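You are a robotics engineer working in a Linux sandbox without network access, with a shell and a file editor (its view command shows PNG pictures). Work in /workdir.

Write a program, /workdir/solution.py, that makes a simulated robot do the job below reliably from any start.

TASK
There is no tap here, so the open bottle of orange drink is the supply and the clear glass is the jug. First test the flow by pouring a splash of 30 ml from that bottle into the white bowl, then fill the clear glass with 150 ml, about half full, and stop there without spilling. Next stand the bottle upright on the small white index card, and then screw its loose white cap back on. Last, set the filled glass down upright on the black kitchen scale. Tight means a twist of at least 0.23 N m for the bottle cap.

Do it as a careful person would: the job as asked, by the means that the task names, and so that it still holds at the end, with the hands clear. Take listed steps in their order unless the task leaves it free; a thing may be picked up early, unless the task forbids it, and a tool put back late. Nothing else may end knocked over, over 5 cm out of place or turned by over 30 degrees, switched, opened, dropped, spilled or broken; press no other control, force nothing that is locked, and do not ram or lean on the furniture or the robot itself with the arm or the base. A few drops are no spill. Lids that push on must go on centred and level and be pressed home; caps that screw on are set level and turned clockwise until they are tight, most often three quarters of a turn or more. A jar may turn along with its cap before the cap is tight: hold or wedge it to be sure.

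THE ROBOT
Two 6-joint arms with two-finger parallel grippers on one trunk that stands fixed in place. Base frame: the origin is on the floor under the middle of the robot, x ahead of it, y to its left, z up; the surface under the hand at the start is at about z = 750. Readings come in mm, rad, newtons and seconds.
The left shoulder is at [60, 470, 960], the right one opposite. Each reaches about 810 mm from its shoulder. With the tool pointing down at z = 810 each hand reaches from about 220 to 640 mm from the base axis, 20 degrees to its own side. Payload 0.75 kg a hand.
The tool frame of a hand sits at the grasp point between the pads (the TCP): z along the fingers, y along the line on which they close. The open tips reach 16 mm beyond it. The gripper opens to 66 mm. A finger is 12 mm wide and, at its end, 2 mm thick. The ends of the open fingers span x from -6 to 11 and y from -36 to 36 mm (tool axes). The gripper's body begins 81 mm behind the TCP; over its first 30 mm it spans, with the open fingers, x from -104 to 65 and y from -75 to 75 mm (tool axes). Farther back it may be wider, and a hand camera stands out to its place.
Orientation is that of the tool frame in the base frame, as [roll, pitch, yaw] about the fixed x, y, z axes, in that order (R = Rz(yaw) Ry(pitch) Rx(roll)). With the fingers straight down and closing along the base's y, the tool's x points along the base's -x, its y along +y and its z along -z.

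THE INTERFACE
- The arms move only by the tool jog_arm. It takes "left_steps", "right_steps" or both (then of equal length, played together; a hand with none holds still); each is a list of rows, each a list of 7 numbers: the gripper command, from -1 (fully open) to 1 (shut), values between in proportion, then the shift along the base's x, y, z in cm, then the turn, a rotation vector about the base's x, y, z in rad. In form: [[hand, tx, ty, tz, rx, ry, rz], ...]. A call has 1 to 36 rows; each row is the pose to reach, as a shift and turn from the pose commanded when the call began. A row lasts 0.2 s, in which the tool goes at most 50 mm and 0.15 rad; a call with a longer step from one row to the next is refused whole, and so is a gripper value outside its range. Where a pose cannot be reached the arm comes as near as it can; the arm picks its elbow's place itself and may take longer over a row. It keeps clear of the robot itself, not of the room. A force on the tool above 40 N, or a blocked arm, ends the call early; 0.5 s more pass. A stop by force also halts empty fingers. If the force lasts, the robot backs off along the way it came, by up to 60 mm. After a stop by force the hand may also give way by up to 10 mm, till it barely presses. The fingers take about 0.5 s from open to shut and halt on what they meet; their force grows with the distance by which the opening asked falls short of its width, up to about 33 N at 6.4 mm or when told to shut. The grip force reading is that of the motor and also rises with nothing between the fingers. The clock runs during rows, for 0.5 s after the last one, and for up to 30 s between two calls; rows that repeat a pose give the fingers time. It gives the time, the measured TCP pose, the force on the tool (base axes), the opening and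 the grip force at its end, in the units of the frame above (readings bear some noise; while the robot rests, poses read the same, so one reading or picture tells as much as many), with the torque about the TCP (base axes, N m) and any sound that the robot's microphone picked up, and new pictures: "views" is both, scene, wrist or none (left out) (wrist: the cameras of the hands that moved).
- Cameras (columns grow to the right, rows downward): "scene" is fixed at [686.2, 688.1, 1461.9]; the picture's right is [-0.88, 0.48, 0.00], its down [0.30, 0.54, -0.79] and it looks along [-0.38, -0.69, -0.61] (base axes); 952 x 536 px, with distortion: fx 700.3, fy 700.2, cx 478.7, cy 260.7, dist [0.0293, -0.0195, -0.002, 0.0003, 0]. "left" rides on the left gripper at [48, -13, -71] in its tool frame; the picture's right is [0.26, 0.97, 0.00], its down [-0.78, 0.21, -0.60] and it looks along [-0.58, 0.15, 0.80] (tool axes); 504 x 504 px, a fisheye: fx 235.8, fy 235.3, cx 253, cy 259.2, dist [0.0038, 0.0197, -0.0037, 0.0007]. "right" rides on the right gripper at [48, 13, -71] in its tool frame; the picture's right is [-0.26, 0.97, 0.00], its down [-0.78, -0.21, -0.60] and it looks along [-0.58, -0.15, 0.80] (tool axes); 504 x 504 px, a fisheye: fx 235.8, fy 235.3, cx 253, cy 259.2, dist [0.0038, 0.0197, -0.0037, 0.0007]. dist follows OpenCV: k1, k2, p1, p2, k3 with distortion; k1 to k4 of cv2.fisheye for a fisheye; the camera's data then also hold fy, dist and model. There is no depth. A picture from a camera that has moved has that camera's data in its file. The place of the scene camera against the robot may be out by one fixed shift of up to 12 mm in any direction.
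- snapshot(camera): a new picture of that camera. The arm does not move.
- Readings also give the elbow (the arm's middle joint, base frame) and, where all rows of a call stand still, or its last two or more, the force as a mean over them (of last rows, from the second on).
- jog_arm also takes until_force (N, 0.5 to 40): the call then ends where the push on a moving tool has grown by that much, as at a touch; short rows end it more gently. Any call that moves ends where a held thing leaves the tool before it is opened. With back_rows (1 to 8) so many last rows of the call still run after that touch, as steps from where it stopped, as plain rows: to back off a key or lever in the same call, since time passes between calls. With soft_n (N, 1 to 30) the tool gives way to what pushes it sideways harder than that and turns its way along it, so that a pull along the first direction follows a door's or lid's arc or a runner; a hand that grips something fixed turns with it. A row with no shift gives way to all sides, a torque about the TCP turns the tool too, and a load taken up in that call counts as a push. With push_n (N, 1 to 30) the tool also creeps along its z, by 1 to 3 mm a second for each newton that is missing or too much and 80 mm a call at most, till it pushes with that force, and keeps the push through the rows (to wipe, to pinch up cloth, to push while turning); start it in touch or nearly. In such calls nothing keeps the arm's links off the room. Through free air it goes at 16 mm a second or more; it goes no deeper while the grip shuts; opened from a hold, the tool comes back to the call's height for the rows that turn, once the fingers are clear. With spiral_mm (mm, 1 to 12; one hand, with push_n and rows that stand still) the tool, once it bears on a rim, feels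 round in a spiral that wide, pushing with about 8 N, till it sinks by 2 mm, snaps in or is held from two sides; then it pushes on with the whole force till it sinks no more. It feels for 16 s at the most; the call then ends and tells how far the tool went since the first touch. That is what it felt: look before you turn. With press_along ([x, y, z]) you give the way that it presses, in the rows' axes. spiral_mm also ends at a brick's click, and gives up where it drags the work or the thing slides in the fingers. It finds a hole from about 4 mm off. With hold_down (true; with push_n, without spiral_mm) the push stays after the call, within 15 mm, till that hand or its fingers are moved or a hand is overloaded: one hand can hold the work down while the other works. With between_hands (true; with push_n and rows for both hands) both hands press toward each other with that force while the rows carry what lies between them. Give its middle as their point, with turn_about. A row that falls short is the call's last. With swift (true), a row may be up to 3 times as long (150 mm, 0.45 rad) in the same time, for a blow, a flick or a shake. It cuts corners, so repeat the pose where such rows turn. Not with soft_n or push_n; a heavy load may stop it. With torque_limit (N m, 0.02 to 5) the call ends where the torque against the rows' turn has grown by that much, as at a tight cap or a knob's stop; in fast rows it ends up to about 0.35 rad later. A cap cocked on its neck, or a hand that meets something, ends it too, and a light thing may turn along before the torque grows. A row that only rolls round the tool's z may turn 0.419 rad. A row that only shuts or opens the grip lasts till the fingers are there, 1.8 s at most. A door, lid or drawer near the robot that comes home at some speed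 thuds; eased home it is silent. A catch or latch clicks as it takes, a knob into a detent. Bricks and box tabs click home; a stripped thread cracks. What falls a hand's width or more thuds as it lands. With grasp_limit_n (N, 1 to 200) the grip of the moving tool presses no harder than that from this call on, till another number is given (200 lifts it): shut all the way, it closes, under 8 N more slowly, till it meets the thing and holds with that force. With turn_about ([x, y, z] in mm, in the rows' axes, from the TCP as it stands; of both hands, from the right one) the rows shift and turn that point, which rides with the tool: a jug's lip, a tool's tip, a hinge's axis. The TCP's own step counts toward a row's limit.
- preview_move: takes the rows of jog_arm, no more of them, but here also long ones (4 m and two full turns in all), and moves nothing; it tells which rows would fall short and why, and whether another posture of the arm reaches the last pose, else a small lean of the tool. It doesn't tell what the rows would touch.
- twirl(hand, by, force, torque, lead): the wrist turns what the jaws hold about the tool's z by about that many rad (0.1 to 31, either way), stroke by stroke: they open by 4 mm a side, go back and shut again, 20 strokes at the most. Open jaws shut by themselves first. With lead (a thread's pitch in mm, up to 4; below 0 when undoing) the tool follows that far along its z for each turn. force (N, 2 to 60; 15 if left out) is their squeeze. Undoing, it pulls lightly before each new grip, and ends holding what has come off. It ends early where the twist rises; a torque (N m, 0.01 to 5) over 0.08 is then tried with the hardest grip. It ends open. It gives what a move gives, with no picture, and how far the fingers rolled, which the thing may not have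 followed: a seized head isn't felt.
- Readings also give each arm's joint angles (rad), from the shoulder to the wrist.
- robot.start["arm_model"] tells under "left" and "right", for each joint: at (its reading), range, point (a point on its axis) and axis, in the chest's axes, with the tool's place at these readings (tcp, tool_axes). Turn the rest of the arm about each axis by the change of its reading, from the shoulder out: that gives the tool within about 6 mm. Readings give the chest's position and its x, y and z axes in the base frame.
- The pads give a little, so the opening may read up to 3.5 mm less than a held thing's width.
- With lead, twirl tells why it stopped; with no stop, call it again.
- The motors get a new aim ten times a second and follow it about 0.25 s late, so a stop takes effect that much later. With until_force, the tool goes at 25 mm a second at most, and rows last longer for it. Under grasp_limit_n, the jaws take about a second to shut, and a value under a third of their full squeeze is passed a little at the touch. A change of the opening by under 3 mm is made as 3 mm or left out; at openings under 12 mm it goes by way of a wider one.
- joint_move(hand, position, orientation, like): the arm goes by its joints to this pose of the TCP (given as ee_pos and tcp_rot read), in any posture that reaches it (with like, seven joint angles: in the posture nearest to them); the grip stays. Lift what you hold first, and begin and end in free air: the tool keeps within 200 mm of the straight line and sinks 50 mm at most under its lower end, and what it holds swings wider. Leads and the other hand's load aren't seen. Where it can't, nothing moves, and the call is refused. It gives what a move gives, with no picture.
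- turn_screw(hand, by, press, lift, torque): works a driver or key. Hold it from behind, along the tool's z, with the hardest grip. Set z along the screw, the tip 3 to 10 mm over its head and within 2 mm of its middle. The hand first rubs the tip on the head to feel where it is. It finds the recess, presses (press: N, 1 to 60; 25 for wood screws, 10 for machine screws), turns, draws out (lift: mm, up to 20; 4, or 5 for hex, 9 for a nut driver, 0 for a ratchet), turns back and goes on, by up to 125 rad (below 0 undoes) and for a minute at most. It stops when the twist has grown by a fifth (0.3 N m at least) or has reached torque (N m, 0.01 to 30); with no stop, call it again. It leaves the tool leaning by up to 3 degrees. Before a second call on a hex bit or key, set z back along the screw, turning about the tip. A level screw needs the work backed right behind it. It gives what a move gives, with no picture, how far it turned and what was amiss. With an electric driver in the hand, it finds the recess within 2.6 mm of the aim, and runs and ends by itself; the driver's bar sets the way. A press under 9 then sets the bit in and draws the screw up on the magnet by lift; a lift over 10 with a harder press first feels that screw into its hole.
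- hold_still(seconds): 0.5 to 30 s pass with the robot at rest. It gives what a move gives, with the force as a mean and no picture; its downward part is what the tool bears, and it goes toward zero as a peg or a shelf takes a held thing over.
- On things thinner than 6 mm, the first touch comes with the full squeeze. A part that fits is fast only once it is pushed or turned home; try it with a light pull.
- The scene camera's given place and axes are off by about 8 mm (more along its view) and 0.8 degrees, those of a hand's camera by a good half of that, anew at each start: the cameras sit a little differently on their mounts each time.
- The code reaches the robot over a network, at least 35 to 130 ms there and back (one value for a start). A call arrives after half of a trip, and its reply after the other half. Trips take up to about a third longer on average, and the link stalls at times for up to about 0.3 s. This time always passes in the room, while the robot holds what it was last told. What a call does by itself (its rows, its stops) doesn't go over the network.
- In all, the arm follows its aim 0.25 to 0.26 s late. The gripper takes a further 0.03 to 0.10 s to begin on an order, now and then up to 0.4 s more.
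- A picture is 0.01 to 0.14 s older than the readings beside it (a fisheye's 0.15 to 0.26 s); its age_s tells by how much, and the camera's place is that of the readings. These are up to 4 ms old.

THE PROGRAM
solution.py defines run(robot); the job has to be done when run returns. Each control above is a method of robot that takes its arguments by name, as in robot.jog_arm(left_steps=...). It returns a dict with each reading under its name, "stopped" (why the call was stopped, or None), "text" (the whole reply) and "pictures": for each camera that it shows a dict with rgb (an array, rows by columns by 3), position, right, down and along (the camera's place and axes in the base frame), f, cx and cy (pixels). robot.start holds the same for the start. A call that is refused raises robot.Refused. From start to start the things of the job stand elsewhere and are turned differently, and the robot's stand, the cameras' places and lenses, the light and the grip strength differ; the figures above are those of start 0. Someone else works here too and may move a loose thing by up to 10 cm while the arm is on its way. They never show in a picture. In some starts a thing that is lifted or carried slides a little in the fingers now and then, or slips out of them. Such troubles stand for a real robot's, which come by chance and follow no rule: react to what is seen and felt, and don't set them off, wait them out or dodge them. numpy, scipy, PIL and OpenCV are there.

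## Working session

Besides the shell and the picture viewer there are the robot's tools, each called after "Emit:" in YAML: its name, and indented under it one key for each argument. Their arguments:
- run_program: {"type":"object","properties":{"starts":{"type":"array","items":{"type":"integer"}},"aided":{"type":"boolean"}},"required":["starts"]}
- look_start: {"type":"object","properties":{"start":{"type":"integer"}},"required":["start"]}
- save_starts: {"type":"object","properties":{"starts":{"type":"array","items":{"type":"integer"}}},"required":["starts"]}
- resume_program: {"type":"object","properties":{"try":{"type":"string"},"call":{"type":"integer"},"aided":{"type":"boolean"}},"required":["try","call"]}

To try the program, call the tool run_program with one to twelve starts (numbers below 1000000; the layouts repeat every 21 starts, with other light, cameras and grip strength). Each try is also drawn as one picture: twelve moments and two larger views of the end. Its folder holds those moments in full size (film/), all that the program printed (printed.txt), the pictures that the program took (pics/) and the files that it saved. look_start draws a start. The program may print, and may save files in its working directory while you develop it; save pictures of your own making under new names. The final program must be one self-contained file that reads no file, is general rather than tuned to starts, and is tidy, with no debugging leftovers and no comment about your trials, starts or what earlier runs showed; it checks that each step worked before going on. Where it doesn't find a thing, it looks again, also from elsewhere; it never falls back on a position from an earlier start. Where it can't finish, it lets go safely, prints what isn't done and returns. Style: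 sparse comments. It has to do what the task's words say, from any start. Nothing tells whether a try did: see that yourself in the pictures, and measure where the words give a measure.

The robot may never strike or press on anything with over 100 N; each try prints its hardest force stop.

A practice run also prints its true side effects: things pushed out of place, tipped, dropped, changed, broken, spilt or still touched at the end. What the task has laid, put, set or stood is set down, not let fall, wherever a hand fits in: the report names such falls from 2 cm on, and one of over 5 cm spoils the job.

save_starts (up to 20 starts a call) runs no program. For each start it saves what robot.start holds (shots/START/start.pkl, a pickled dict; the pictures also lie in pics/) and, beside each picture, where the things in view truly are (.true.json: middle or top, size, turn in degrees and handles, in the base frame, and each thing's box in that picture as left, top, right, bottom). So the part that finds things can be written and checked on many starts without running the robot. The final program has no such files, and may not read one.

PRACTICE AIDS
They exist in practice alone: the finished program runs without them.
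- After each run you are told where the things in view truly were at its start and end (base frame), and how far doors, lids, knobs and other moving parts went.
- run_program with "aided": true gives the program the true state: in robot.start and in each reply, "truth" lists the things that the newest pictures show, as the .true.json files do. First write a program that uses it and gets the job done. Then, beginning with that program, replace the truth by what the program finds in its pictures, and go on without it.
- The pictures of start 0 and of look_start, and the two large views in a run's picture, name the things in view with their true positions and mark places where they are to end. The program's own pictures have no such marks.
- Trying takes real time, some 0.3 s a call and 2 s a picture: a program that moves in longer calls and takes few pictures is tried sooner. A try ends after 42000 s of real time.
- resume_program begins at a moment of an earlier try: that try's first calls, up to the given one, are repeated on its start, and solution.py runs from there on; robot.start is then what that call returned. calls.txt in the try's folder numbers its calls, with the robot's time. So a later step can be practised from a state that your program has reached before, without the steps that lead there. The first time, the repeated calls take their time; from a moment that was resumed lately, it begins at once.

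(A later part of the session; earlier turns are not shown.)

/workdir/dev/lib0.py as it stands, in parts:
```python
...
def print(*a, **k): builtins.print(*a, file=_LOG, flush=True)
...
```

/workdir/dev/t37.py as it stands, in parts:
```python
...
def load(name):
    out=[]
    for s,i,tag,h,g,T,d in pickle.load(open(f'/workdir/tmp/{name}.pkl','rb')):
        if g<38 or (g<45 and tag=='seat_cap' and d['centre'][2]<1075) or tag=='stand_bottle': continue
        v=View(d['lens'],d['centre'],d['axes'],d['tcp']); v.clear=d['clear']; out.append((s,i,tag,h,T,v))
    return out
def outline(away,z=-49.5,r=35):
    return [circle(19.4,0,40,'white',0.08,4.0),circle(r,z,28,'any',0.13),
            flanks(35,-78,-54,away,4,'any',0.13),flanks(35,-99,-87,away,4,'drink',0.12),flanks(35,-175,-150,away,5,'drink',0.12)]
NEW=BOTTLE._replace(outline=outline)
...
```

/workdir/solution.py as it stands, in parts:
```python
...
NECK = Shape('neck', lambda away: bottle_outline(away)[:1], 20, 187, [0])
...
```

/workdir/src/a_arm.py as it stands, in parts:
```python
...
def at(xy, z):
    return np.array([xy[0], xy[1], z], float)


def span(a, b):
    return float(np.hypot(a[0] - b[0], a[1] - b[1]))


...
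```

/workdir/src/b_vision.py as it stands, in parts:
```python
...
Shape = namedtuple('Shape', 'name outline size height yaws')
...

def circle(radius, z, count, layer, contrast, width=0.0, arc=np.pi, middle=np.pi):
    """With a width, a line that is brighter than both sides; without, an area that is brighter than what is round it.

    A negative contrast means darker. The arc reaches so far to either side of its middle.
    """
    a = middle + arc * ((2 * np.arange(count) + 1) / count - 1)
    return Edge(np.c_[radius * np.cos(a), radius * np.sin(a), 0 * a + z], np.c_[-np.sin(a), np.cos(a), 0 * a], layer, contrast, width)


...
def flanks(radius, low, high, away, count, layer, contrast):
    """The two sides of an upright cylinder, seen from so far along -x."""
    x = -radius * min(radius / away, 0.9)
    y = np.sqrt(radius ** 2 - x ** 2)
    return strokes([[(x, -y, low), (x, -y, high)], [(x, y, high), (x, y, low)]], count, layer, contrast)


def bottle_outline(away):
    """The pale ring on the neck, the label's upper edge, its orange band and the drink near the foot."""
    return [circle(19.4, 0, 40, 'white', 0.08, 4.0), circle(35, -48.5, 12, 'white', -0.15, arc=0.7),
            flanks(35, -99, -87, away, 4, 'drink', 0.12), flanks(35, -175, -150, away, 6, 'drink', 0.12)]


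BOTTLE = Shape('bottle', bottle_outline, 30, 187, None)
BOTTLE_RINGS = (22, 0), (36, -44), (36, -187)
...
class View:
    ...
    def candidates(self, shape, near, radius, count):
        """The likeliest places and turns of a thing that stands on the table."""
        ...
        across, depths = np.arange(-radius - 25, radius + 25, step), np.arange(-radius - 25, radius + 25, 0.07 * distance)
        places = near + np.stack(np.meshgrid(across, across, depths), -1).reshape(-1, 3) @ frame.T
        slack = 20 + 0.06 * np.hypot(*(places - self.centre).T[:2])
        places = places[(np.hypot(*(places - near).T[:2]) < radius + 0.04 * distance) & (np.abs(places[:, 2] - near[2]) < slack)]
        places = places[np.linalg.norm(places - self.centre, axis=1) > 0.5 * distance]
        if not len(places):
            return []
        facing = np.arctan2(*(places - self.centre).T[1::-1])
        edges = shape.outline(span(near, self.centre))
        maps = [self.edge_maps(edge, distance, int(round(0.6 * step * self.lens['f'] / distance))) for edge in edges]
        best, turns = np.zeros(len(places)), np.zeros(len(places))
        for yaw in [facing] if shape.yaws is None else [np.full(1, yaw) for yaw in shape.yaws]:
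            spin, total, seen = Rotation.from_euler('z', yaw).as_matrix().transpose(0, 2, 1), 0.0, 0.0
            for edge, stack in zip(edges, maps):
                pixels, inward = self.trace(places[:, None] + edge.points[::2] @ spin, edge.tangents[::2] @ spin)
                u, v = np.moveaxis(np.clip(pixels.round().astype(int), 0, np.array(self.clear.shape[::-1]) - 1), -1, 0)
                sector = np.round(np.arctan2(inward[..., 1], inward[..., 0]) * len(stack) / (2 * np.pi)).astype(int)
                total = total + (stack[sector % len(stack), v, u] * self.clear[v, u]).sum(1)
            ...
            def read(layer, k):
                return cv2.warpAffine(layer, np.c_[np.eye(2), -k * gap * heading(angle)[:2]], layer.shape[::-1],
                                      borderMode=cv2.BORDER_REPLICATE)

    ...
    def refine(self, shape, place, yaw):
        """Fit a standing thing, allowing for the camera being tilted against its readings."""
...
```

```bash
cd /workdir; for f in dev/build.py dev/harness.py dev/log.py dev/f5.py dev/fake.py dev/fakepour.py dev/off.py dev/sheet.py dev/t37.py dev/t32.py; do echo "#### $f"; cat $f; done
```

```text
#### dev/build.py
import sys,glob
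parts=sorted(glob.glob('/workdir/src/*.py'))
s='\n\n'.join(open(f).read() for f in parts)
if len(sys.argv)>1: s+=open('/workdir/dev/harness.py').read()+''.join(open(f).read() for f in sys.argv[1:])
compile(s,'solution.py','exec'); open('/workdir/solution.py','w').write(s); print(len(s.split('\n')),'lines')
#### dev/harness.py


# ---- dev harness
import builtins, pickle, signal, time, traceback
_LOG = open('log.txt', 'w'); CALLS = []; TRUTH = {}; T0 = time.time(); TAG = ['']
def log(*a): builtins.print(*[np.round(x, 1) if isinstance(x, np.ndarray) else round(x, 2) if isinstance(x, float) else x for x in a], file=_LOG, flush=True)
def _truth(r):
    for t in r.get('truth') or []:
        if t['centre'][0] < 720 or t['name'] not in ('sports drink bottle', 'bottle cap'): TRUTH[t['name']] = t
_call = Bot.call
def _logged(self, control, **a):
    r = _call(self, control, **a); _truth(r)
    e = {k: v for k, v in self.state.items() if k not in ('pictures', 'text', 'arm_model', 'truth')}
    e.update(control=control, wall=time.time() - T0, tag=TAG[0], truth={k: dict(v) for k, v in TRUTH.items()}, aim={x.name: x.aim.copy() for x in (self.left, self.right)},
             args={k: v for k, v in a.items() if 'steps' not in k}, stopped=r.get('stopped'),
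             pictures={c: {k: (cv2.imencode('.png', v)[1] if k == 'rgb' else v) for k, v in p.items()} for c, p in (r.get('pictures') or {}).items()})
    pickle.dump(e, _DUMP); _DUMP.flush()
    if r.get('stopped'): log('STOP', self.state['t'], TAG[0], r['stopped'][:110])
    return r
_DUMP = open('calls.pkl', 'wb'); Bot.call = _logged
NAMES = dict(bottle='sports drink bottle', cap='bottle cap', card='index card', bowl='cereal bowl', glass='tumbler', scale='kitchen scale')
def true(n): return np.array(TRUTH[NAMES[n]]['centre'], float)
def told(*ns): return ' '.join(f"{n}{[int(v) for v in t['centre']]}y{t['yaw']:.0f}t{t.get('tilt')}".replace(' ', '') for n in ns for t in [TRUTH.get(NAMES[n])] if t)
def show(arm, tag, *ns): log(tag, arm.bot.state['t'], arm.name[0], arm.p, 'F', np.round(arm.read('ft_force')).astype(int).tolist(), 'Tz', float(arm.read('wrist_torque') @ arm.R[:, 2]), 'g', arm.opening, told(*ns))
def shot(bot, cam, tag): TAG[0] = tag; r = bot.call('snapshot', camera=cam); TAG[0] = ''; return r
class Watchdog(BaseException): pass
def _alarm(*a): raise Watchdog()
def watched(fn, robot, minutes):
    pickle.dump({k: v for k, v in robot.start.items()}, open('start.pkl', 'wb'))
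    signal.signal(signal.SIGALRM, _alarm); signal.alarm(int(minutes * 60)); _truth(robot.start)
    try: fn(robot)
    except BaseException: log(traceback.format_exc()[-900:]); builtins.print('ended by exception')
    log('real minutes', (time.time() - T0) / 60)
#### dev/log.py

def _wrap(cls, name):
    f = getattr(cls, name)
    def g(self, *a, **k):
        old = TAG[0]; TAG[0] = name
        try: return f(self, *a, **k)
        finally: TAG[0] = old
    setattr(cls, name, g)
for _n in ('survey', 'take_bottle', 'hoist_bottle', 'put_back', 'stand_bottle', 'onto_card', 'take_cap', 'hold_bottle', 'seat_cap', 'tighten_cap', 'take_glass', 'onto_scale', 'weigh_glass', 'pour', 'aim_pour'):
    if hasattr(Job, _n): _wrap(Job, _n)
_find = View.find
def _lfind(self, shape, near, radius):
    s = _find(self, shape, near, radius)
    log('  find', TAG[0], shape.name, *(['none'] if s is None else [s.score, s.level, 'up', np.degrees(s.up[:2]), 'd', span(s.level, near)]))
    return s
View.find = _lfind
_held = View.held
def _lheld(self, shape, place, up, lean, *a):
    s = _held(self, shape, place, up, lean, *a); R = self.R
    log('  held', TAG[0], shape.name, s.score, 'at', R.T @ (s.place - self.tcp), 'axis', np.degrees(R.T @ s.up))
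    return s
View.held = _lheld
_view = Eye.view
def _lview(self, picture):
    v = _view(self, picture); v.R = self.arm.R; return v
Eye.view = _lview
for _n in ('set_opening', 'lower', 'stretch', 'hoist', 'pick_up'):
    def _mk(name, f):
        def g(self, *a, **k):
            r = f(self, *a, **k); show(self, f'{name}{[round(float(x)) for x in a if isinstance(x, (int, float))]} {r if name == "lower" else ""}', *WATCH); return r
        return g
    setattr(Arm, _n, _mk(_n, getattr(Arm, _n)))
WATCH = ['bottle']

_on = Job.over_neck
def _lon(self, R):
    z = _on(self, R); log('  ring z', z, 'cap z', self.hold.place[2], 'true', true('cap') - true('bottle') - [0, 0, 77.5]); return z
Job.over_neck = _lon
_oc = Job.on_card
def _loc(self, view):
    s = _oc(self, view); log('  on_card', s, self.place['bottle'] - self.place['card'], 'true', true('bottle') - true('card')); return s
Job.on_card = _loc
_send = Arm.send
def _lsend(self, aims, **o):
    R0 = self.R; r = _send(self, aims, **o)
    if 'spiral_mm' in o: log('  spiral', self.bot.state['text'][-400:].replace('\n', ' | '))
    if 'torque_limit' in o: show(self, f'stroke {-rotvec(self.R @ R0.T)[2]:.2f} Tv {self.read("wrist_torque")[2]}', 'bottle', 'cap', 'card')
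    if r and 'would meet' in r: log('SHORT', TAG[0], r)
    return r
Arm.send = _lsend
#### dev/f5.py
def weigh(j):
    L, Rr, hold = j.left, j.right, j.hold; TAG[0] = 'weigh'; S = true('scale'); hold.inspect()
    R = hold.upright(j.side_on(L, at(S, 950))[1]); L.line(at(S - R @ hold.point, j.CARRY), R)
    yaw = Rr.bearing(S) + 0.25; Rr.travel(Rr.inverse(at(S - heading(yaw) * 170, 930), tool(yaw, 0.8)))
    z = hold.origin[0][2] + 18 + hold.slide; L.held_width = None; L.line(at(L.p, z + 14), step=14); L.lower(z - 35); load = L.load; L.release(46)
    L.send([L.aim] * 5); shot(j.bot, 'right', 'WEIGH'); TAG[0] = 'weigh'
    yaw += 0.55; Rr.line(at(S - heading(yaw) * 190, 930), tool(yaw, 0.8), within=12); shot(j.bot, 'right', 'WEIGH2'); TAG[0] = 'weigh'; Rr.park()
    for k in range(4):
        seen = hold.eye.look().held(BOTTLE, hold.place, L.R @ hold.axis, 0.08) if not k else hold.eye.look().find(BOTTLE._replace(height=205), hold.place, 40)
        L.line(seen.place + UP * 1.5 - 9 * L.R[:, 2], step=6, within=2); p0 = L.p
        L.set_opening(0); hold.point = np.array([-2., 0, 9]); L.held_width, L.load = 34.8, load
        try: L.pick_up(42); break
        except Lost: L.release(); L.line(p0 - 40 * L.R[:, 2]); hold.point = np.array([-2., 0, 49])
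    L.line(at(L.p, j.CARRY), step=15); hold.inspect()
def _gauged(cls):
    f = cls.__call__
    def g(self):
        old = TAG[0]; TAG[0] = 'G' + cls.__name__[0]; v = f(self); TAG[0] = old; sp = JOB[0].sp; t = TRUTH[NAMES['bottle']]
        log('  gauge', cls.__name__[0], len(NCALL), sp.arm.bot.state['t'], 'ml', float(v), 'tilt', np.degrees(sp.tilt), t['tilt'], 'unseen', sp.unseen, 'place', sp.place, 'g', sp.arm.opening, 'wall', round(time.time() - T0)); return v
    cls.__call__ = g
_gauged(BowlGauge); _gauged(GlassGauge); JOB = []; NCALL = []
_c2 = Bot.call
def _c3(self, control, **a): NCALL.append(0); return _c2(self, control, **a)
Bot.call = _c3
_pi = Job.pour_into
def _lpi(self, sp, *order):
    self.sp = sp; TAG[0] = 'pour'
    if sp.shape is BOWL and not NW: NW.append(1); weigh(self); TAG[0] = 'pour'
    _pi(self, sp, *order); log('POURED', sp.shape.name, told('bottle', 'bowl', 'glass')); shot(self.bot, 'scene', 'poured'); TAG[0] = 'pour'
    sp.sweep(0, (90, 90)); weigh(self); TAG[0] = 'pour'
    if sp.shape is GLASS: self.left.line(*sp.pose(0, 90), within=10)
Job.pour_into = _lpi; NW = []
_on2 = Job.off_neck
def _lon2(self):
    d = _on2(self); log('  off_neck', d, 'true', true('bottle') - true('cap') + [0, 0, 77.5], told('cap')); return d
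Job.off_neck = _lon2
def go(robot):
    j = Job(robot); L, Rr = j.left, j.right; JOB[:] = [j]; NW.clear()
    Rr.park(); j.pour(); log(told(*NAMES))
    j.survey([CARD, CAP], [Rr, L])
    j.stand_bottle(); log('STOOD', told('bottle', 'card'), 'spot', j.spot_on_card() - j.place['card'], 'miss', true('bottle') - true('card') - j.spot_on_card() + j.place['card'], 'L', span(true('bottle'), L.shoulder), 'to_left', j.to_left)
    WATCH[:] = ['bottle', 'cap']
    j.cap_bottle(); log('CAPPED', told('bottle', 'cap', 'card'))
    WATCH[:] = ['glass']
    j.survey([SCALE], [L, Rr]); j.weigh_glass(); shot(j.bot, 'left', 'WEIGH'); log('WEIGHED', told('glass', 'scale')); L.park()
def run(robot): watched(go, robot, 150)
#### dev/fake.py
# perfect stand-in (kinematics + fake vision) for offline checks; run from tmp/
exec(open('/workdir/solution.py').read())
import json,glob,sys
def things(n):
    out={}
    for m in (n,(n+21)%42):
      for f in glob.glob(f'/workdir/shots/{m}/pics/*.true.json'):
        for t in json.load(open(f))['things']:
            if t['centre'][0]<720: out.setdefault(t['name'],t)
    return out
HALF=dict(bottle=85,cap=7.5,card=1,bowl=34,glass=46,scale=9)
class Fake:
    Refused=KeyError
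    def __init__(s,n):
        s.start=pickle.load(open(f'/workdir/shots/{n}/start.pkl','rb')); T=things(n); b=Bot(s); s.arms=dict(left=b.left,right=b.right)
        s.top={k:np.array(T[v]['centre'],float)+UP*HALF[k] for k,v in NAMES.items()}; s.yaw={k:np.radians(T[v]['yaw']) for k,v in NAMES.items()}; s.ax={k:UP for k in NAMES}
        s.q={h:a.q for h,a in s.arms.items()}; s.cmd={h:a.forward(a.q)[:2] for h,a in s.arms.items()}; s.t=0; s.w=dict(left=66.,right=66.); s.att={}; s.turn=0; s.worst={}; s.start['truth']=s.rep()['truth']; s.said=set()
    def rep(s,stop=None):
        r={'t':s.t,'stopped':stop,'text':'','truth':[dict(name=v,centre=(s.top[k]-s.ax[k]*HALF[k]).tolist(),yaw=np.degrees(s.yaw[k]),tilt=0,foot_top_z=0) for k,v in NAMES.items()]}
        for h,q in s.q.items(): r.update({f'{h}_joint angles':np.insert(q,2,0),f'{h}_grip_width':s.w[h]})
        return r
    def say(s,*a):
        if a[:3] not in s.said: s.said.add(a[:3]); print('  !!',*a,[f.name for f in traceback.extract_stack() if f.name not in ('g','say','to','jog_arm','call','_logged','send','_lsend','follow','<module>','go','carry')])
    def to(s,h,p,R):
        a=s.arms[h]; q=a.inverse(p,R)+[0,.025,.006,0,.003,0]; q=q+a.yielding(q,a.load); p,R,_=a.forward(q)
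        if h in s.att:
            k,pt,ax=s.att[h]; c=p+R@pt
            floor={'bottle':937+18*(span(c,s.top['scale'])<80),'glass':842+18*(span(c,s.top['scale'])<80),'cap':s.top['bottle'][2]+24.5 if span(c,s.top['bottle'])<20 else 765}[k]
            if c[2]<floor and (R@ax)[2]>.9: q=a.inverse(p+UP*(floor-c[2]),R); p,R,_=a.forward(q)
            s.top[k],s.ax[k]=p+R@pt,R@ax
            if k=='bottle':
                for o,r,z in (('glass',40,842),('bowl',75,818),('scale',120,768)):
                    for d in range(0,190,20):
                        c=s.top[k]-s.ax[k]*d; rr=18 if d<10 else 36; e=s.ax[k][2]
                        if span(c,s.top[o])<r+rr and c[2]-rr*np.sqrt(max(1-e*e,0))-7*e<z+3 and (o!='scale' or TAG[0] not in ('put_back','take_bottle','onto_card','weigh')): s.say(TAG[0],'bottle near',o,c.round())
        if np.abs(q-s.q[h]).max()>.6 or np.any(q<a.LOW-.05) or np.any(q>a.HIGH+.05) or a.reach(p,R)>(596 if h=='left' and p[1]<0 else 570): s.say(TAG[0],h,'range',q.round(2),np.abs(q-s.q[h]).max().round(2),round(a.reach(p,R)))
        s.q[h]=q; held=s.att.get(h,[0])[0]
        gaps=[a.room(p,R,s.top[k],r,z) for k,r,z in (('bottle',36,905),('glass',40,842),('bowl',75,818)) if k!=held and not (k=='glass' and 'glass' in TAG[0] or k=='glass' and TAG[0]=='onto_scale' or k=='bottle' and h=='left' and span(p,s.top[k])<70)]
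        o=s.arms['left' if h=='right' else 'right']; po,Ro,_=o.forward(s.q[o.name]); gaps.append((np.linalg.norm((p+a.BALLS@R.T)[:,None]-(po+a.BALLS@Ro.T),axis=2)-a.RADII[:,None]-a.RADII).min())
        s.worst[TAG[0]]=min(s.worst.get(TAG[0],999),*gaps)
    def grip(s,h,g):
        p,R,_=s.arms[h].forward(s.q[h]); w=33*(1-g)
        for k,width,near in (('cap',40,np.linalg.norm(s.top['cap']-p)<20),('bottle',34.8,np.linalg.norm(s.top['bottle']-p)<14),('cone',52,np.linalg.norm(s.top['bottle']-p)<45 and h=='left'),('glass',2,abs(span(s.top['glass'],p)-38)<10 and p[2]<s.top['glass'][2])):
            if h in s.att: k=s.att[h][0]; width=s.w[h]; near=True
            if near and w<width:
                s.w[h]=width
                if h not in s.att and k!='cone': s.att[h]=k,R.T@(s.top[k]-p),R.T@s.ax[k]
                return
        s.w[h]=w; s.att.pop(h,None)
    def joint_move(s,hand,position,orientation,like): s.cmd[hand]=np.array(position),Rotation.from_euler('xyz',orientation).as_matrix(); s.to(hand,*s.cmd[hand]); return s.rep()
    def jog_arm(s,**a):
        for h in s.q:
            p0,R0=s.cmd[h]
            for r in a.get(h+'_steps',[]):
                s.grip(h,r[0]); last=s.cmd[h][1]; s.cmd[h]=p0+10*np.array(r[1:4]),rot(r[4:])@R0; s.to(h,*s.cmd[h]); s.t+=.2
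                if 'torque_limit' in a:
                    s.turn-=rotvec(s.cmd[h][1]@last.T)[2]
                    if s.turn>4.5: s.cmd[h]=s.arms[h].forward(s.q[h])[:2]; return s.rep('torque')
        s.t+=.5; return s.rep()
    def snapshot(s,camera): return s.rep()
    def hold_still(s,seconds): s.t+=seconds; return s.rep()
class FV:
    def hide(s,*a): return s
    def find(s,shape,*a): k='bottle' if shape.name=='neck' else shape.name; return Seen(F.top[k].copy(),F.ax[k].copy(),F.yaw[k],.95,F.top[k].copy())
    refine=polish=held=find
    def cap_height(s,*a): return F.top['cap'][2]-F.top['bottle'][2],2
Eye.look=lambda s:FV()
import os
if os.path.exists('/workdir/dev/fakepour.py'): exec(open('/workdir/dev/fakepour.py').read())
for n in map(int,sys.argv[1:]):
    F=Fake(n); TRUTH.clear(); _truth(F.start)
    try: go(F)
    except Exception: print(traceback.format_exc()[-700:])
    print(n,round(F.t),{k:round(v) for k,v in F.worst.items() if v<14})
#### dev/fakepour.py
# weir model for the stand-in
FV.tcp=property(lambda s:np.zeros(3)); FV.centre=np.zeros(3)
class W: pass
def _flow(s,dt):
    if not hasattr(s,'ml'): s.ml=dict(bowl=0.,glass=0.); s.hist=[(0,dict(s.ml))]
    th=np.degrees(np.arccos(np.clip(s.ax['bottle'][2],-1,1)))
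    for _ in range(10):
        ex=(th-ONSET)*24-sum(s.ml.values()); k='bowl' if span(s.top['bottle'],s.top['bowl'])<60 else 'glass'
        s.ml[k]+=0.0044*max(ex,0)**2*dt/10
    s.clock=getattr(s,'clock',0)+dt; s.hist.append((s.clock,dict(s.ml)))
_jog=Fake.jog_arm
def _j(s,**a):
    _flow(s,.3); s.t+=.3; key=[k for k in a if 'steps' in k][0]; r=None
    if key=='left_steps' and s.ax['bottle'][2]<.5:
        p0,R0=s.cmd['left']
        for row in a[key]: s.cmd['left']=p0,R0; _jog(s,left_steps=[row]); s.t-=.5; _flow(s,.2)
        s.t+=.5; _flow(s,.5); return s.rep()
    return _jog(s,**a)
Fake.jog_arm=_j; ONSET=79
def _seen(k): return [m for t,m in F.hist if t<=F.clock-.45][-1][k]+np.random.randn()*.4
BowlGauge.__call__=lambda s:_seen('bowl'); GlassGauge.__call__=lambda s:_seen('glass'); GlassGauge.redness=lambda s:0
def _tr(s): s.unseen=0
Spout.track=_tr
_go=go
def go(r): _go(r); print({k:round(v,1) for k,v in F.ml.items()},'wet s',round(sum(b[0]-a[0] for a,b in zip(F.hist,F.hist[1:]) if a[1]!=b[1])),end=' ')
#### dev/off.py
import sys,pickle,json,glob,numpy as np,cv2
sys.path.insert(0,'/workdir/dev')
exec('\n\n'.join(open(f).read() for f in sorted(glob.glob('/workdir/src/*.py'))))
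NAMES = dict(bottle='sports drink bottle', cap='bottle cap', card='index card', bowl='cereal bowl', glass='tumbler', scale='kitchen scale')
class Fake:
    Refused=KeyError
    def __init__(s,n): s.start=pickle.load(open(f'/workdir/shots/{n}/start.pkl','rb'))
def layout(n):
    out={}
    for m in (n,(n+21)%42):
      for f in glob.glob(f'/workdir/shots/{m}/pics/*.true.json'):
        for t in json.load(open(f))['things']:
            for k,v in NAMES.items():
                if t['name']==v and t['centre'][0]<720: out.setdefault(k,np.array(t['centre']+[np.radians(t['yaw'])]))
    return out
def calls(run):
    out=[]
    with open(f'/workdir/runs/{run}/calls.pkl','rb') as f:
        for _ in range(100000):
            try: out.append(pickle.load(f))
            except Exception: break
    return out
def decoded(p): return {**p,'rgb':cv2.imdecode(p['rgb'],1)}
SH=dict(bottle=BOTTLE,bowl=BOWL,glass=GLASS,cap=CAP,card=CARD,scale=SCALE)
np.set_printoptions(linewidth=200,suppress=True,precision=2)
def views(run):
    """yields (entry, eye, view, bot) for every hand picture of a run"""
    f=Fake.__new__(Fake); n=int(run.split('start')[-1]); import os
    f.start=pickle.load(open(f'/workdir/runs/{run}/start.pkl' if os.path.exists(f'/workdir/runs/{run}/start.pkl') else f'/workdir/shots/{n}/start.pkl','rb'))
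    b=Bot(f); eyes={a.name:Eye(a) for a in (b.left,b.right)}
    for i,e in enumerate(calls(run)):
        b.state.update(e); e['i']=i
        for h,p in e['pictures'].items():
            if h in eyes: yield e,eyes[h],eyes[h].view(decoded(p)),b
def tr(e,n):
    t=e['truth'].get(NAMES['bottle' if n=='neck' else n]); return None if t is None else np.array(t['centre'],float)
def posedpts(v,shape,s):
    T=Rotation.align_vectors([s.up],[UP])[0].as_matrix(); yaw=np.arctan2(*(s.place-v.centre)[1::-1]) if shape.yaws is None else s.yaw
    return np.vstack([s.place+e.points@(T@rot_z(yaw)).T for e in shape.outline(span(s.place,v.centre))])
def crop(v,P,text='',size=300,margin=1.5,Q=None):
    uv=v.project(P); c=(uv.min(0)+uv.max(0))/2; h=max(np.ptp(uv,axis=0).max()/2*margin,25); k=size/2/h
    im=v.lens['rgb'][:,:,::-1].copy(); im[v.clear==0]//=2
    im=cv2.warpAffine(im,np.array([[k,0,size/2-k*c[0]],[0,k,size/2-k*c[1]]]),(size,size),flags=cv2.INTER_CUBIC)
    for p in uv: cv2.circle(im,tuple(((p-c)*k+size/2).round().astype(int)),1,(0,255,0),-1)
    for p in ([] if Q is None else v.project(Q)): cv2.circle(im,tuple(((p-c)*k+size/2).round().astype(int)),1,(255,0,255),-1)
    cv2.putText(im,text,(3,14),0,.45,(0,255,255),1); return im
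def sheet(ims,cols,out):
    ims=list(ims)
    while len(ims)%cols: ims.append(np.zeros_like(ims[0]))
    cv2.imwrite(out,np.vstack([np.hstack(ims[i:i+cols]) for i in range(0,len(ims),cols)]))
#### dev/sheet.py
# usage: sheet.py out scale cols run:tag,tag ...   (tag '*' = all)
exec(open('/workdir/dev/off.py').read())
out,sc,cols=sys.argv[1],float(sys.argv[2]),int(sys.argv[3]); ims=[]
for a in sys.argv[4:]:
    pat,tags=a.split(':')
    for run in sorted(glob.glob('/workdir/runs/'+pat),key=lambda s:int(s.split('start')[-1])):
        run=run.split('/')[-1]
        for i,e in enumerate(calls(run)):
            for c,p in e['pictures'].items():
                if tags=='*' or e['tag'] in tags.split(',') or str(i) in tags.split(','):
                    im=decoded(p)['rgb'][:,:,::-1]; im=cv2.resize(im,(int(504*sc),int(504*sc)),interpolation=cv2.INTER_AREA if sc<1 else cv2.INTER_CUBIC)
                    cv2.putText(im,f"{run.split('start')[-1]} {e['tag']} #{i}",(3,14),0,.5,(0,255,255),1); ims.append(im)
while len(ims)%cols: ims.append(np.zeros_like(ims[0]))
cv2.imwrite(out,np.vstack([np.hstack(ims[i:i+cols]) for i in range(0,len(ims),cols)]))
#### dev/t37.py
exec(open('/workdir/dev/off.py').read())
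from multiprocessing import Pool
def load(name):
    out=[]
    for s,i,tag,h,g,T,d in pickle.load(open(f'/workdir/tmp/{name}.pkl','rb')):
        if g<38 or (g<45 and tag=='seat_cap' and d['centre'][2]<1075) or tag=='stand_bottle': continue
        v=View(d['lens'],d['centre'],d['axes'],d['tcp']); v.clear=d['clear']; out.append((s,i,tag,h,T,v))
    return out
def outline(away,z=-49.5,r=35):
    return [circle(19.4,0,40,'white',0.08,4.0),circle(r,z,28,'any',0.13),
            flanks(35,-78,-54,away,4,'any',0.13),flanks(35,-99,-87,away,4,'drink',0.12),flanks(35,-175,-150,away,5,'drink',0.12)]
NEW=BOTTLE._replace(outline=outline)
def one(k):
    s,i,tag,h,T,v=D[k]; f=v.find(SHAPE,T+[8,-8,0],45); return f and tuple(f)
if __name__=='__main__':
    D=load(sys.argv[1]); SHAPE=NEW
    with Pool(2) as P: F=[f and Seen(*f) for f in P.map(one,range(len(D)))]
    pickle.dump([f and tuple(f) for f in F],open(f'/workdir/tmp/{sys.argv[1]}_fit.pkl','wb'))
    print(len(F),np.percentile([f.score for f in F if f],[0,5,25,50,75]))
    if len(sys.argv)>2: print(' '.join(f'{s}#{i}{h[0]}:{f.score:.2f}({e[0]:.0f},{e[1]:.0f},{e[2]:.0f})' for (s,i,tag,h,T,v),f in zip(D,F) if f for e in [f.level-T]))
    order=np.argsort([f.score if f else 0 for f in F])
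    sheet([crop(D[k][5],posedpts(D[k][5],NEW,F[k]),f'{D[k][0]} #{D[k][1]} {F[k].score:.2f}',310,1.3) for k in list(order[:9])+list(order[-3:]) if F[k]],6,'/workdir/view/f3.png')
#### dev/t32.py
exec(open('/workdir/dev/off.py').read())
import re,os
def gauges(run,k='B'):
    out=[]
    for l in open(f'/workdir/runs/{run}/log.txt'):
        m=re.match(r'\s+gauge '+k+r' (\d+) (\S+) ml (\S+) tilt (\S+) (\S+) unseen (\d+) place \[(.*)\]',l)
        if m: out.append(dict(n=int(m[1]),t=float(m[2]),ml=float(m[3]),tilt=float(m[4]),true=float(m[5]),place=np.array(m[7].split(),float)))
    return out
def prof(r): return np.interp(r,[0,36,42.5,50,58,66,71,73],[-61,-61,-55,-47.5,-37,-21,-7,0])
def bowlviews(run):
    G={g['n']-1:g for g in gauges(run)}; out=[]; last=None
    for e,eye,v,b in views(run):
        if eye.arm.name=='left' and e['i'] in G:
            g=G[e['i']]; last=v.find(BOWL,g['place'],25) if last is None else last
            s=v.refine(BOWL,v.tcp+tilt_to(last.up)@(last.level-v.tcp),0.); out.append((g,v,s,last))
    return out
if __name__=='__main__':
    ims=[]; D={}
    for s,a in ((25,126),(49,113.5),(56,120.5),(36,133.5),(41,145.5),(32,139.5)):
        B=D[s]=bowlviews(f'021_start{s}'); row=[b for b in B if b[0]['t']>a]; row=row[:1]+row[2:8]+row[-1:]
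        for g,v,seen,first in row:
            u,w=np.meshgrid(np.arange(-78,78,0.66),np.arange(-78,78,0.66)); r=np.hypot(u,w); yaw=np.arctan2(*(seen.place-v.centre)[1::-1])
            pts=seen.place+np.stack([-w,-u,prof(r)],-1)@(tilt_to(first.up)@rot_z(yaw)).T
            uv=v.project(pts).astype(np.float32); im=cv2.remap(v.lens['rgb'][:,:,::-1],uv[...,0],uv[...,1],cv2.INTER_CUBIC)
            cv2.putText(im,f"{s} t{g['t']:.0f} {g['ml']:.0f} sc{seen.score:.2f}",(3,14),0,.5,(0,255,255),1); ims.append(im)
    sheet(ims,8,'/workdir/view/b1.png'); pickle.dump({s:[(g,v.__dict__,tuple(a),tuple(b)) for g,v,a,b in B] for s,B in D.items()},open('/workdir/tmp/bowl021.pkl','wb'))
```

```bash
cd /workdir; sed -n 140,215p src/d_job.py; ls runs | tr '\n' ' '; du -sh runs
```

```text
        arm = self.hold.arm
        arm.held_width -= 5
        arm.line(p + UP * 14, step=14, within=3)
        if not arm.lower(p[2] - 35):
            raise Trouble('nothing took the weight of the held thing')
        arm.release(arm.opening + 10)
        if self.hold.shape is GLASS:
            arm.set_opening(30)
            arm.line(arm.p + UP * 50, step=12)
        else:
            arm.set_opening(66)
            arm.line(arm.p - arm.R[:, 2] * 70 + UP * 45)

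    def put_back(self):
        hold = self.hold
        p, R = hold.origin
        hold.arm.held_width -= 5
        hold.inspect()
        hold.arm.line(at(p, max(hold.arm.p[2], p[2] + 35)), hold.upright(R), step=20, within=6)
        self.set_down(p + UP * hold.slide)

    def take_bottle(self, arm):
        """Take the bottle by its neck and lift it off the table."""
        for _ in range(4):
            p, R, up = self.approach(arm, BOTTLE, lambda place: self.side_on(arm, place), [(100, 80), (45, 5), (0, 0)])
            if np.linalg.norm(p - arm.p) > 1.5:
                arm.line(p, R, within=2)
            if 33 < arm.set_opening(0) < 43:
                hold = self.hold = Hold(self.eyes[arm], BOTTLE, self.place['bottle'], up)
                if hold.seen and hold.point[0] > -7 and 1 < hold.point[2] < 11:
                    arm.held_width, arm.load = 34.8, self.bottle_weight
                    arm.pick_up(42)
                    return self.check_bottle()
            arm.release()
            arm.line(arm.p - arm.R[:, 2] * 60)
        raise Trouble('the bottle could not be gripped')

    def check_bottle(self):
        if self.hold.inspect() and (self.hold.point[0] < -9.5 or self.hold.point[2] > 15):
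            raise Slid('the bottle has slid')

    def hoist_bottle(self):
        self.hold.arm.hoist(self.CARRY, lambda p: self.gap(p, 36, 'glass', 'bowl'))
        self.check_bottle()

    def watch_glass(self, spout):
        """Put the right camera beside the glass, as high as the drink is to rise and as near as it can come."""
        arm = self.right

        def pose(place):
            for away in range(90, 260, 10):
                for turn in (0.3, 0.45, 0.6):
                    yaw = arm.bearing(place) + turn
                    p, R = place - away * heading(yaw) - UP * 38, tool(yaw, 0.6)
                    if arm.can(p, R, 535) and arm.room_to(p, R, *spout.pose(1.5)) > 45:
                        return p, R
            raise Trouble('the glass cannot be watched')

        p, R = pose(spout.place)
        arm.travel(arm.inverse(p + UP * 175, R))
        for rise in (175, 135, 205):
            arm.line(p + UP * rise, R)
            seen = self.eyes[arm].look().find(GLASS, spout.place, 55)
            if seen and seen.score > 0.55:
                p, R = pose(seen.level)
                arm.line(p + UP * 50, tilt_to(seen.up) @ R, step=18)
                arm.line(p, tilt_to(seen.up) @ R, step=8, within=2.5)
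                return GlassGauge(self.eyes[arm], seen.level, seen.up)
        raise Trouble('the right camera does not find the glass')

    def pour_into(self, spout, *order):
        for _ in range(3):
            spout.arrive()
            self.place[spout.shape.name] = spout.place
            gauge = BowlGauge(spout) if spout.shape is BOWL else self.watch_glass(spout)
            done = spout.aim() and spout.pour(gauge, *order)
003_start2 004_start2 005_start2 005_start4 006_start2 007_start2 008_start2 009_start2 010_start2 011_start2 011_start4 012_start12 012_start2 012_start8 013_start12 013_start2 013_start7 014_start0 014_start1 014_start10 014_start11 014_start2 014_start3 014_start4 014_start5 014_start6 014_start7 014_start8 014_start9 015_start1 015_start12 015_start3 015_start4 015_start7 015_start9 016_start4 016_start9 017_start1 017_start12 017_start3 017_start4 017_start7 017_start9 018_start0 018_start22 018_start24 018_start25 018_start33 018_start7 019_start22 019_start24 019_start25 019_start33 019_start7 020_start32 020_start36 020_start41 020_start43 020_start45 020_start46 020_start49 020_start54 021_start1 021_start25 021_start32 021_start36 021_start41 021_start43 021_start45 021_start49 021_start54 021_start56 2.5G	runs
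```

View /workdir/view/f3.png

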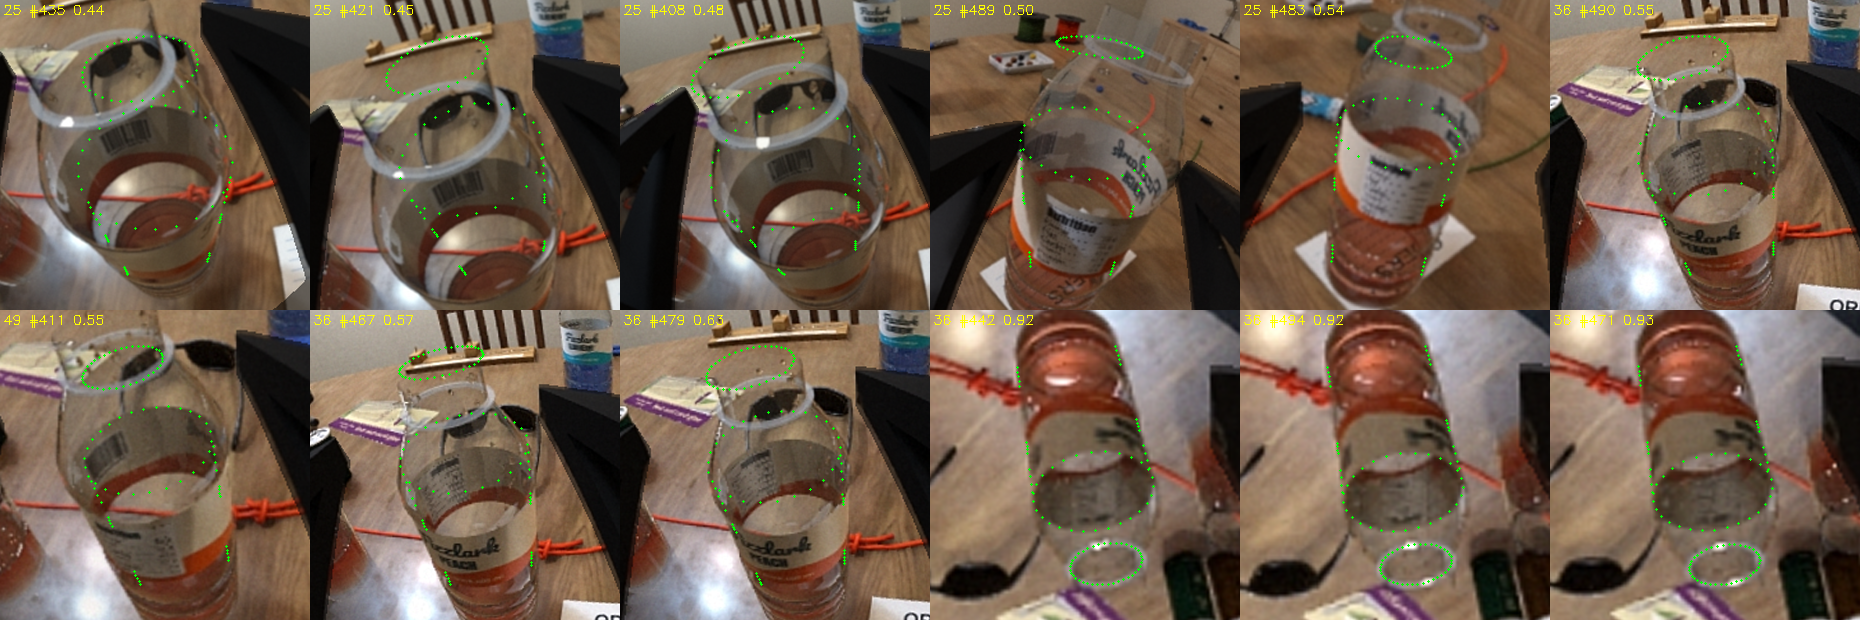

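```bash
cd /workdir; cat > dev/t38.py <<'E'
exec(open('/workdir/dev/t37.py').read().split("if __name__")[0])
D=load('half')
bad=[(25,435),(25,421),(25,408),(25,489),(25,483),(36,490),(49,411),(36,467),(36,479)]
def ex(k):
    s,i,tag,h,T,v=D[k]; best=None
    c0=at(T,937)
    for dx in range(-36,37,12):
      for dy in range(-36,37,12):
        for dz in (-15,0,15,30):
            f=v.refine(NEW,c0+[dx,dy,dz],0)
            if best is None or f.score>best.score: best=f
    cands=v.candidates(NEW,T+[8,-8,0],45,6)
    return s,i,tag,h,round(best.score,2),(best.place-c0).round(),np.degrees(best.up[:2]).round(1),'dist',np.linalg.norm(best.place-v.centre).round(),[np.linalg.norm(c[0]-best.place).round() for c in cands]
ks=[k for k,d in enumerate(D) if (d[0],d[1]) in bad]
with Pool(2) as P:
    for r in P.map(ex,ks): print(*r)
E
time python3 dev/t38.py
```

```text
25 408 take_bottle right 0.77 [ 2. -4. -2.] [0.9 0.5] dist 74.0 [np.float64(36.0), np.float64(26.0), np.float64(23.0), np.float64(43.0), np.float64(26.0), np.float64(36.0)]
25 421 take_bottle right 0.78 [ 2. -3. -2.] [0.8 0.6] dist 79.0 [np.float64(22.0), np.float64(32.0), np.float64(34.0), np.float64(24.0), np.float64(38.0), np.float64(40.0)]
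25 435 take_bottle right 0.78 [ 1. -3. -2.] [0.8 0.5] dist 77.0 [np.float64(24.0), np.float64(21.0), np.float64(39.0), np.float64(24.0), np.float64(47.0), np.float64(33.0)]
25 483 hold_bottle left 0.82 [-18. -23.   5.] [-4.9 -2.5] dist 193.0 [np.float64(41.0), np.float64(53.0), np.float64(53.0), np.float64(20.0), np.float64(21.0), np.float64(31.0)]
25 489 hold_bottle left 0.54 [-16. -10.   9.] [-0.7 -1.4] dist 98.0 [np.float64(39.0), np.float64(30.0), np.float64(24.0), np.float64(40.0), np.float64(41.0), np.float64(39.0)]
36 467 take_bottle right 0.72 [  3. -10.   0.] [ 1.4 -2.6] dist 131.0 [np.float64(40.0), np.float64(23.0), np.float64(25.0), np.float64(50.0), np.float64(28.0), np.float64(24.0)]
36 479 take_bottle right 0.75 [ 5. -8. -3.] [ 2.3 -2.3] dist 141.0 [np.float64(18.0), np.float64(31.0), np.float64(41.0), np.float64(28.0), np.float64(19.0), np.float64(53.0)]
36 490 take_bottle right 0.72 [ 3. -9. -0.] [ 2.4 -1.6] dist 137.0 [np.float64(18.0), np.float64(43.0), np.float64(28.0), np.float64(31.0), np.float64(26.0), np.float64(28.0)]
49 411 take_bottle right 0.65 [-8. 26. 18.] [-4.8  1.4] dist 137.0 [np.float64(43.0), np.float64(42.0), np.float64(34.0), np.float64(42.0), np.float64(19.0), np.float64(34.0)]
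real	0m22.729s
user	0m34.484s
sys	0m2.453s
```

```bash
cd /workdir; cat > dev/t38.py <<'E'
exec(open('/workdir/dev/t37.py').read().split("if __name__")[0])
D=load('half')
bad=[(25,435),(25,421),(25,408),(25,489),(25,483),(36,490),(49,411),(36,467),(36,479)]
def ex(k):
    s,i,tag,h,T,v=D[k]; out=[]
    for name,sh in (('neck',NECK._replace(yaws=None)),('new',NEW),('new15',NEW._replace(size=15)),('ringlabel',NEW._replace(size=18,outline=lambda a:outline(a)[:2]))):
        t=time.time(); cands=v.candidates(sh,T+[8,-8,0],45,6); out+=[name,f'{time.time()-t:.1f}s',' '.join(f'{v.refine(NEW,*c).score:.2f}' for c in cands),'|']
    return s,i,*out
import time
ks=[k for k,d in enumerate(D) if (d[0],d[1]) in bad]
with Pool(2) as P:
    for r in P.map(ex,ks): print(*r)
E
time python3 dev/t38.py
```

```text
25 408 neck 0.3s 0.07 0.30 0.44 0.35 0.39 0.77 | new 0.5s 0.18 0.44 0.36 0.35 0.44 0.20 | new15 0.6s 0.33 0.76 0.46 0.78 0.35 0.31 | ringlabel 0.3s 0.77 0.41 0.45 0.22 0.34 0.79 |
25 421 neck 0.2s 0.39 0.37 0.77 0.34 0.47 0.76 | new 0.5s 0.36 0.21 0.41 0.23 0.27 0.36 | new15 0.7s 0.79 0.34 0.36 0.23 0.42 0.77 | ringlabel 0.4s 0.79 0.38 0.38 0.39 0.33 0.39 |
25 435 neck 0.2s 0.05 0.49 0.44 0.35 0.33 0.42 | new 0.5s 0.23 0.41 0.37 0.33 0.41 0.32 | new15 0.8s 0.79 0.36 0.78 0.24 0.78 0.39 | ringlabel 0.4s 0.78 0.32 0.38 0.38 0.38 0.36 |
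25 483 neck 0.1s 0.82 0.44 0.83 0.43 0.34 0.31 | new 0.4s 0.49 0.44 0.47 0.54 0.42 0.42 | new15 0.5s 0.82 0.61 0.47 0.56 0.80 0.83 | ringlabel 0.3s 0.83 0.82 0.44 0.79 0.50 0.52 |
25 489 neck 0.1s 0.50 0.45 0.29 0.49 0.42 0.36 | new 0.4s 0.50 0.48 0.32 0.22 0.50 0.43 | new15 0.6s 0.52 0.40 0.49 0.49 0.45 0.45 | ringlabel 0.3s 0.50 0.48 0.48 0.44 0.51 0.51 |
36 467 neck 0.1s 0.47 0.47 0.30 0.29 0.43 0.55 | new 0.5s 0.48 0.57 0.54 0.29 0.27 0.49 | new15 0.6s 0.49 0.58 0.48 0.27 0.51 0.74 | ringlabel 0.3s 0.75 0.50 0.49 0.54 0.51 0.28 |
36 479 neck 0.1s 0.52 0.70 0.60 0.26 0.33 0.40 | new 0.5s 0.63 0.50 0.48 0.14 0.42 0.43 | new15 0.6s 0.68 0.55 0.41 0.50 0.73 0.73 | ringlabel 0.3s 0.72 0.73 0.33 0.46 0.40 0.26 |
36 490 neck 0.1s 0.43 0.23 0.47 0.74 0.73 0.23 | new 0.5s 0.55 0.42 0.06 0.31 0.41 0.49 | new15 0.6s 0.67 0.44 0.11 0.53 0.29 0.73 | ringlabel 0.3s 0.74 0.40 0.22 0.18 0.73 0.46 |
49 411 neck 0.1s 0.66 0.15 0.14 0.45 0.10 0.10 | new 0.5s 0.45 0.35 0.36 0.55 0.40 0.36 | new15 0.5s 0.49 0.54 0.67 0.41 0.40 0.35 | ringlabel 0.3s 0.13 0.64 0.15 0.52 0.47 0.65 |
real	0m14.289s
user	0m18.994s
sys	0m2.855s
```

```bash
cd /workdir; python3 - <<'E'
import re
p='src/b_vision.py'; s=open(p).read()
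s=s.replace('''def circle(radius, z, count, layer, contrast, width=0.0, arc=np.pi, middle=np.pi):
    """With a width, a line that is brighter than both sides; without, an area that is brighter than what is round it.

    A negative contrast means darker. The arc reaches so far to either side of its middle.
    """
    a = middle + arc * ((2 * np.arange(count) + 1) / count - 1)
''','''def circle(radius, z, count, layer, contrast, width=0.0):
    """With a width, a line that is brighter than both sides; without, an area that is brighter than what is round it.

    A negative contrast means darker.
    """
    a = np.pi * (2 * np.arange(count) + 1) / count
''')
s=s.replace('''    """The pale ring on the neck, the label's upper edge, its orange band and the drink near the foot."""
    return [circle(19.4, 0, 40, 'white', 0.08, 4.0), circle(35, -48.5, 12, 'white', -0.15, arc=0.7),
            flanks(35, -99, -87, away, 4, 'drink', 0.12), flanks(35, -175, -150, away, 6, 'drink', 0.12)]
''','''    """The pale ring on the neck, the label's upper edge, its sides, its orange band and the drink near the foot."""
    return [circle(19.4, 0, 40, 'white', 0.08, 4.0), circle(35, -49.5, 28, 'any', 0.13), flanks(35, -78, -54, away, 4, 'any', 0.13),
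            flanks(35, -99, -87, away, 4, 'drink', 0.12), flanks(35, -175, -150, away, 5, 'drink', 0.12)]
''')
s=s.replace("BOTTLE = Shape('bottle', bottle_outline, 30, 187, None)","BOTTLE = Shape('bottle', bottle_outline, 18, 187, None)")
s=s.replace("edges = shape.outline(span(near, self.centre))\n        maps","edges = shape.outline(span(near, self.centre))[:2 if distance < 220 else None]\n        maps")
open(p,'w').write(s)
E
sed -i 's/^NEW=.*/NEW=BOTTLE/' dev/t37.py; time python3 dev/t37.py half; cp view/f3.png view/f3h.png; time python3 dev/t37.py full
```

```text
79 [0.54 0.71 0.75 0.79 0.81]
101 [0.67 0.75 0.79 0.82 0.84]
real	0m26.585s
user	0m42.896s
sys	0m3.540s

real	0m32.754s
user	0m58.116s
sys	0m2.554s
```

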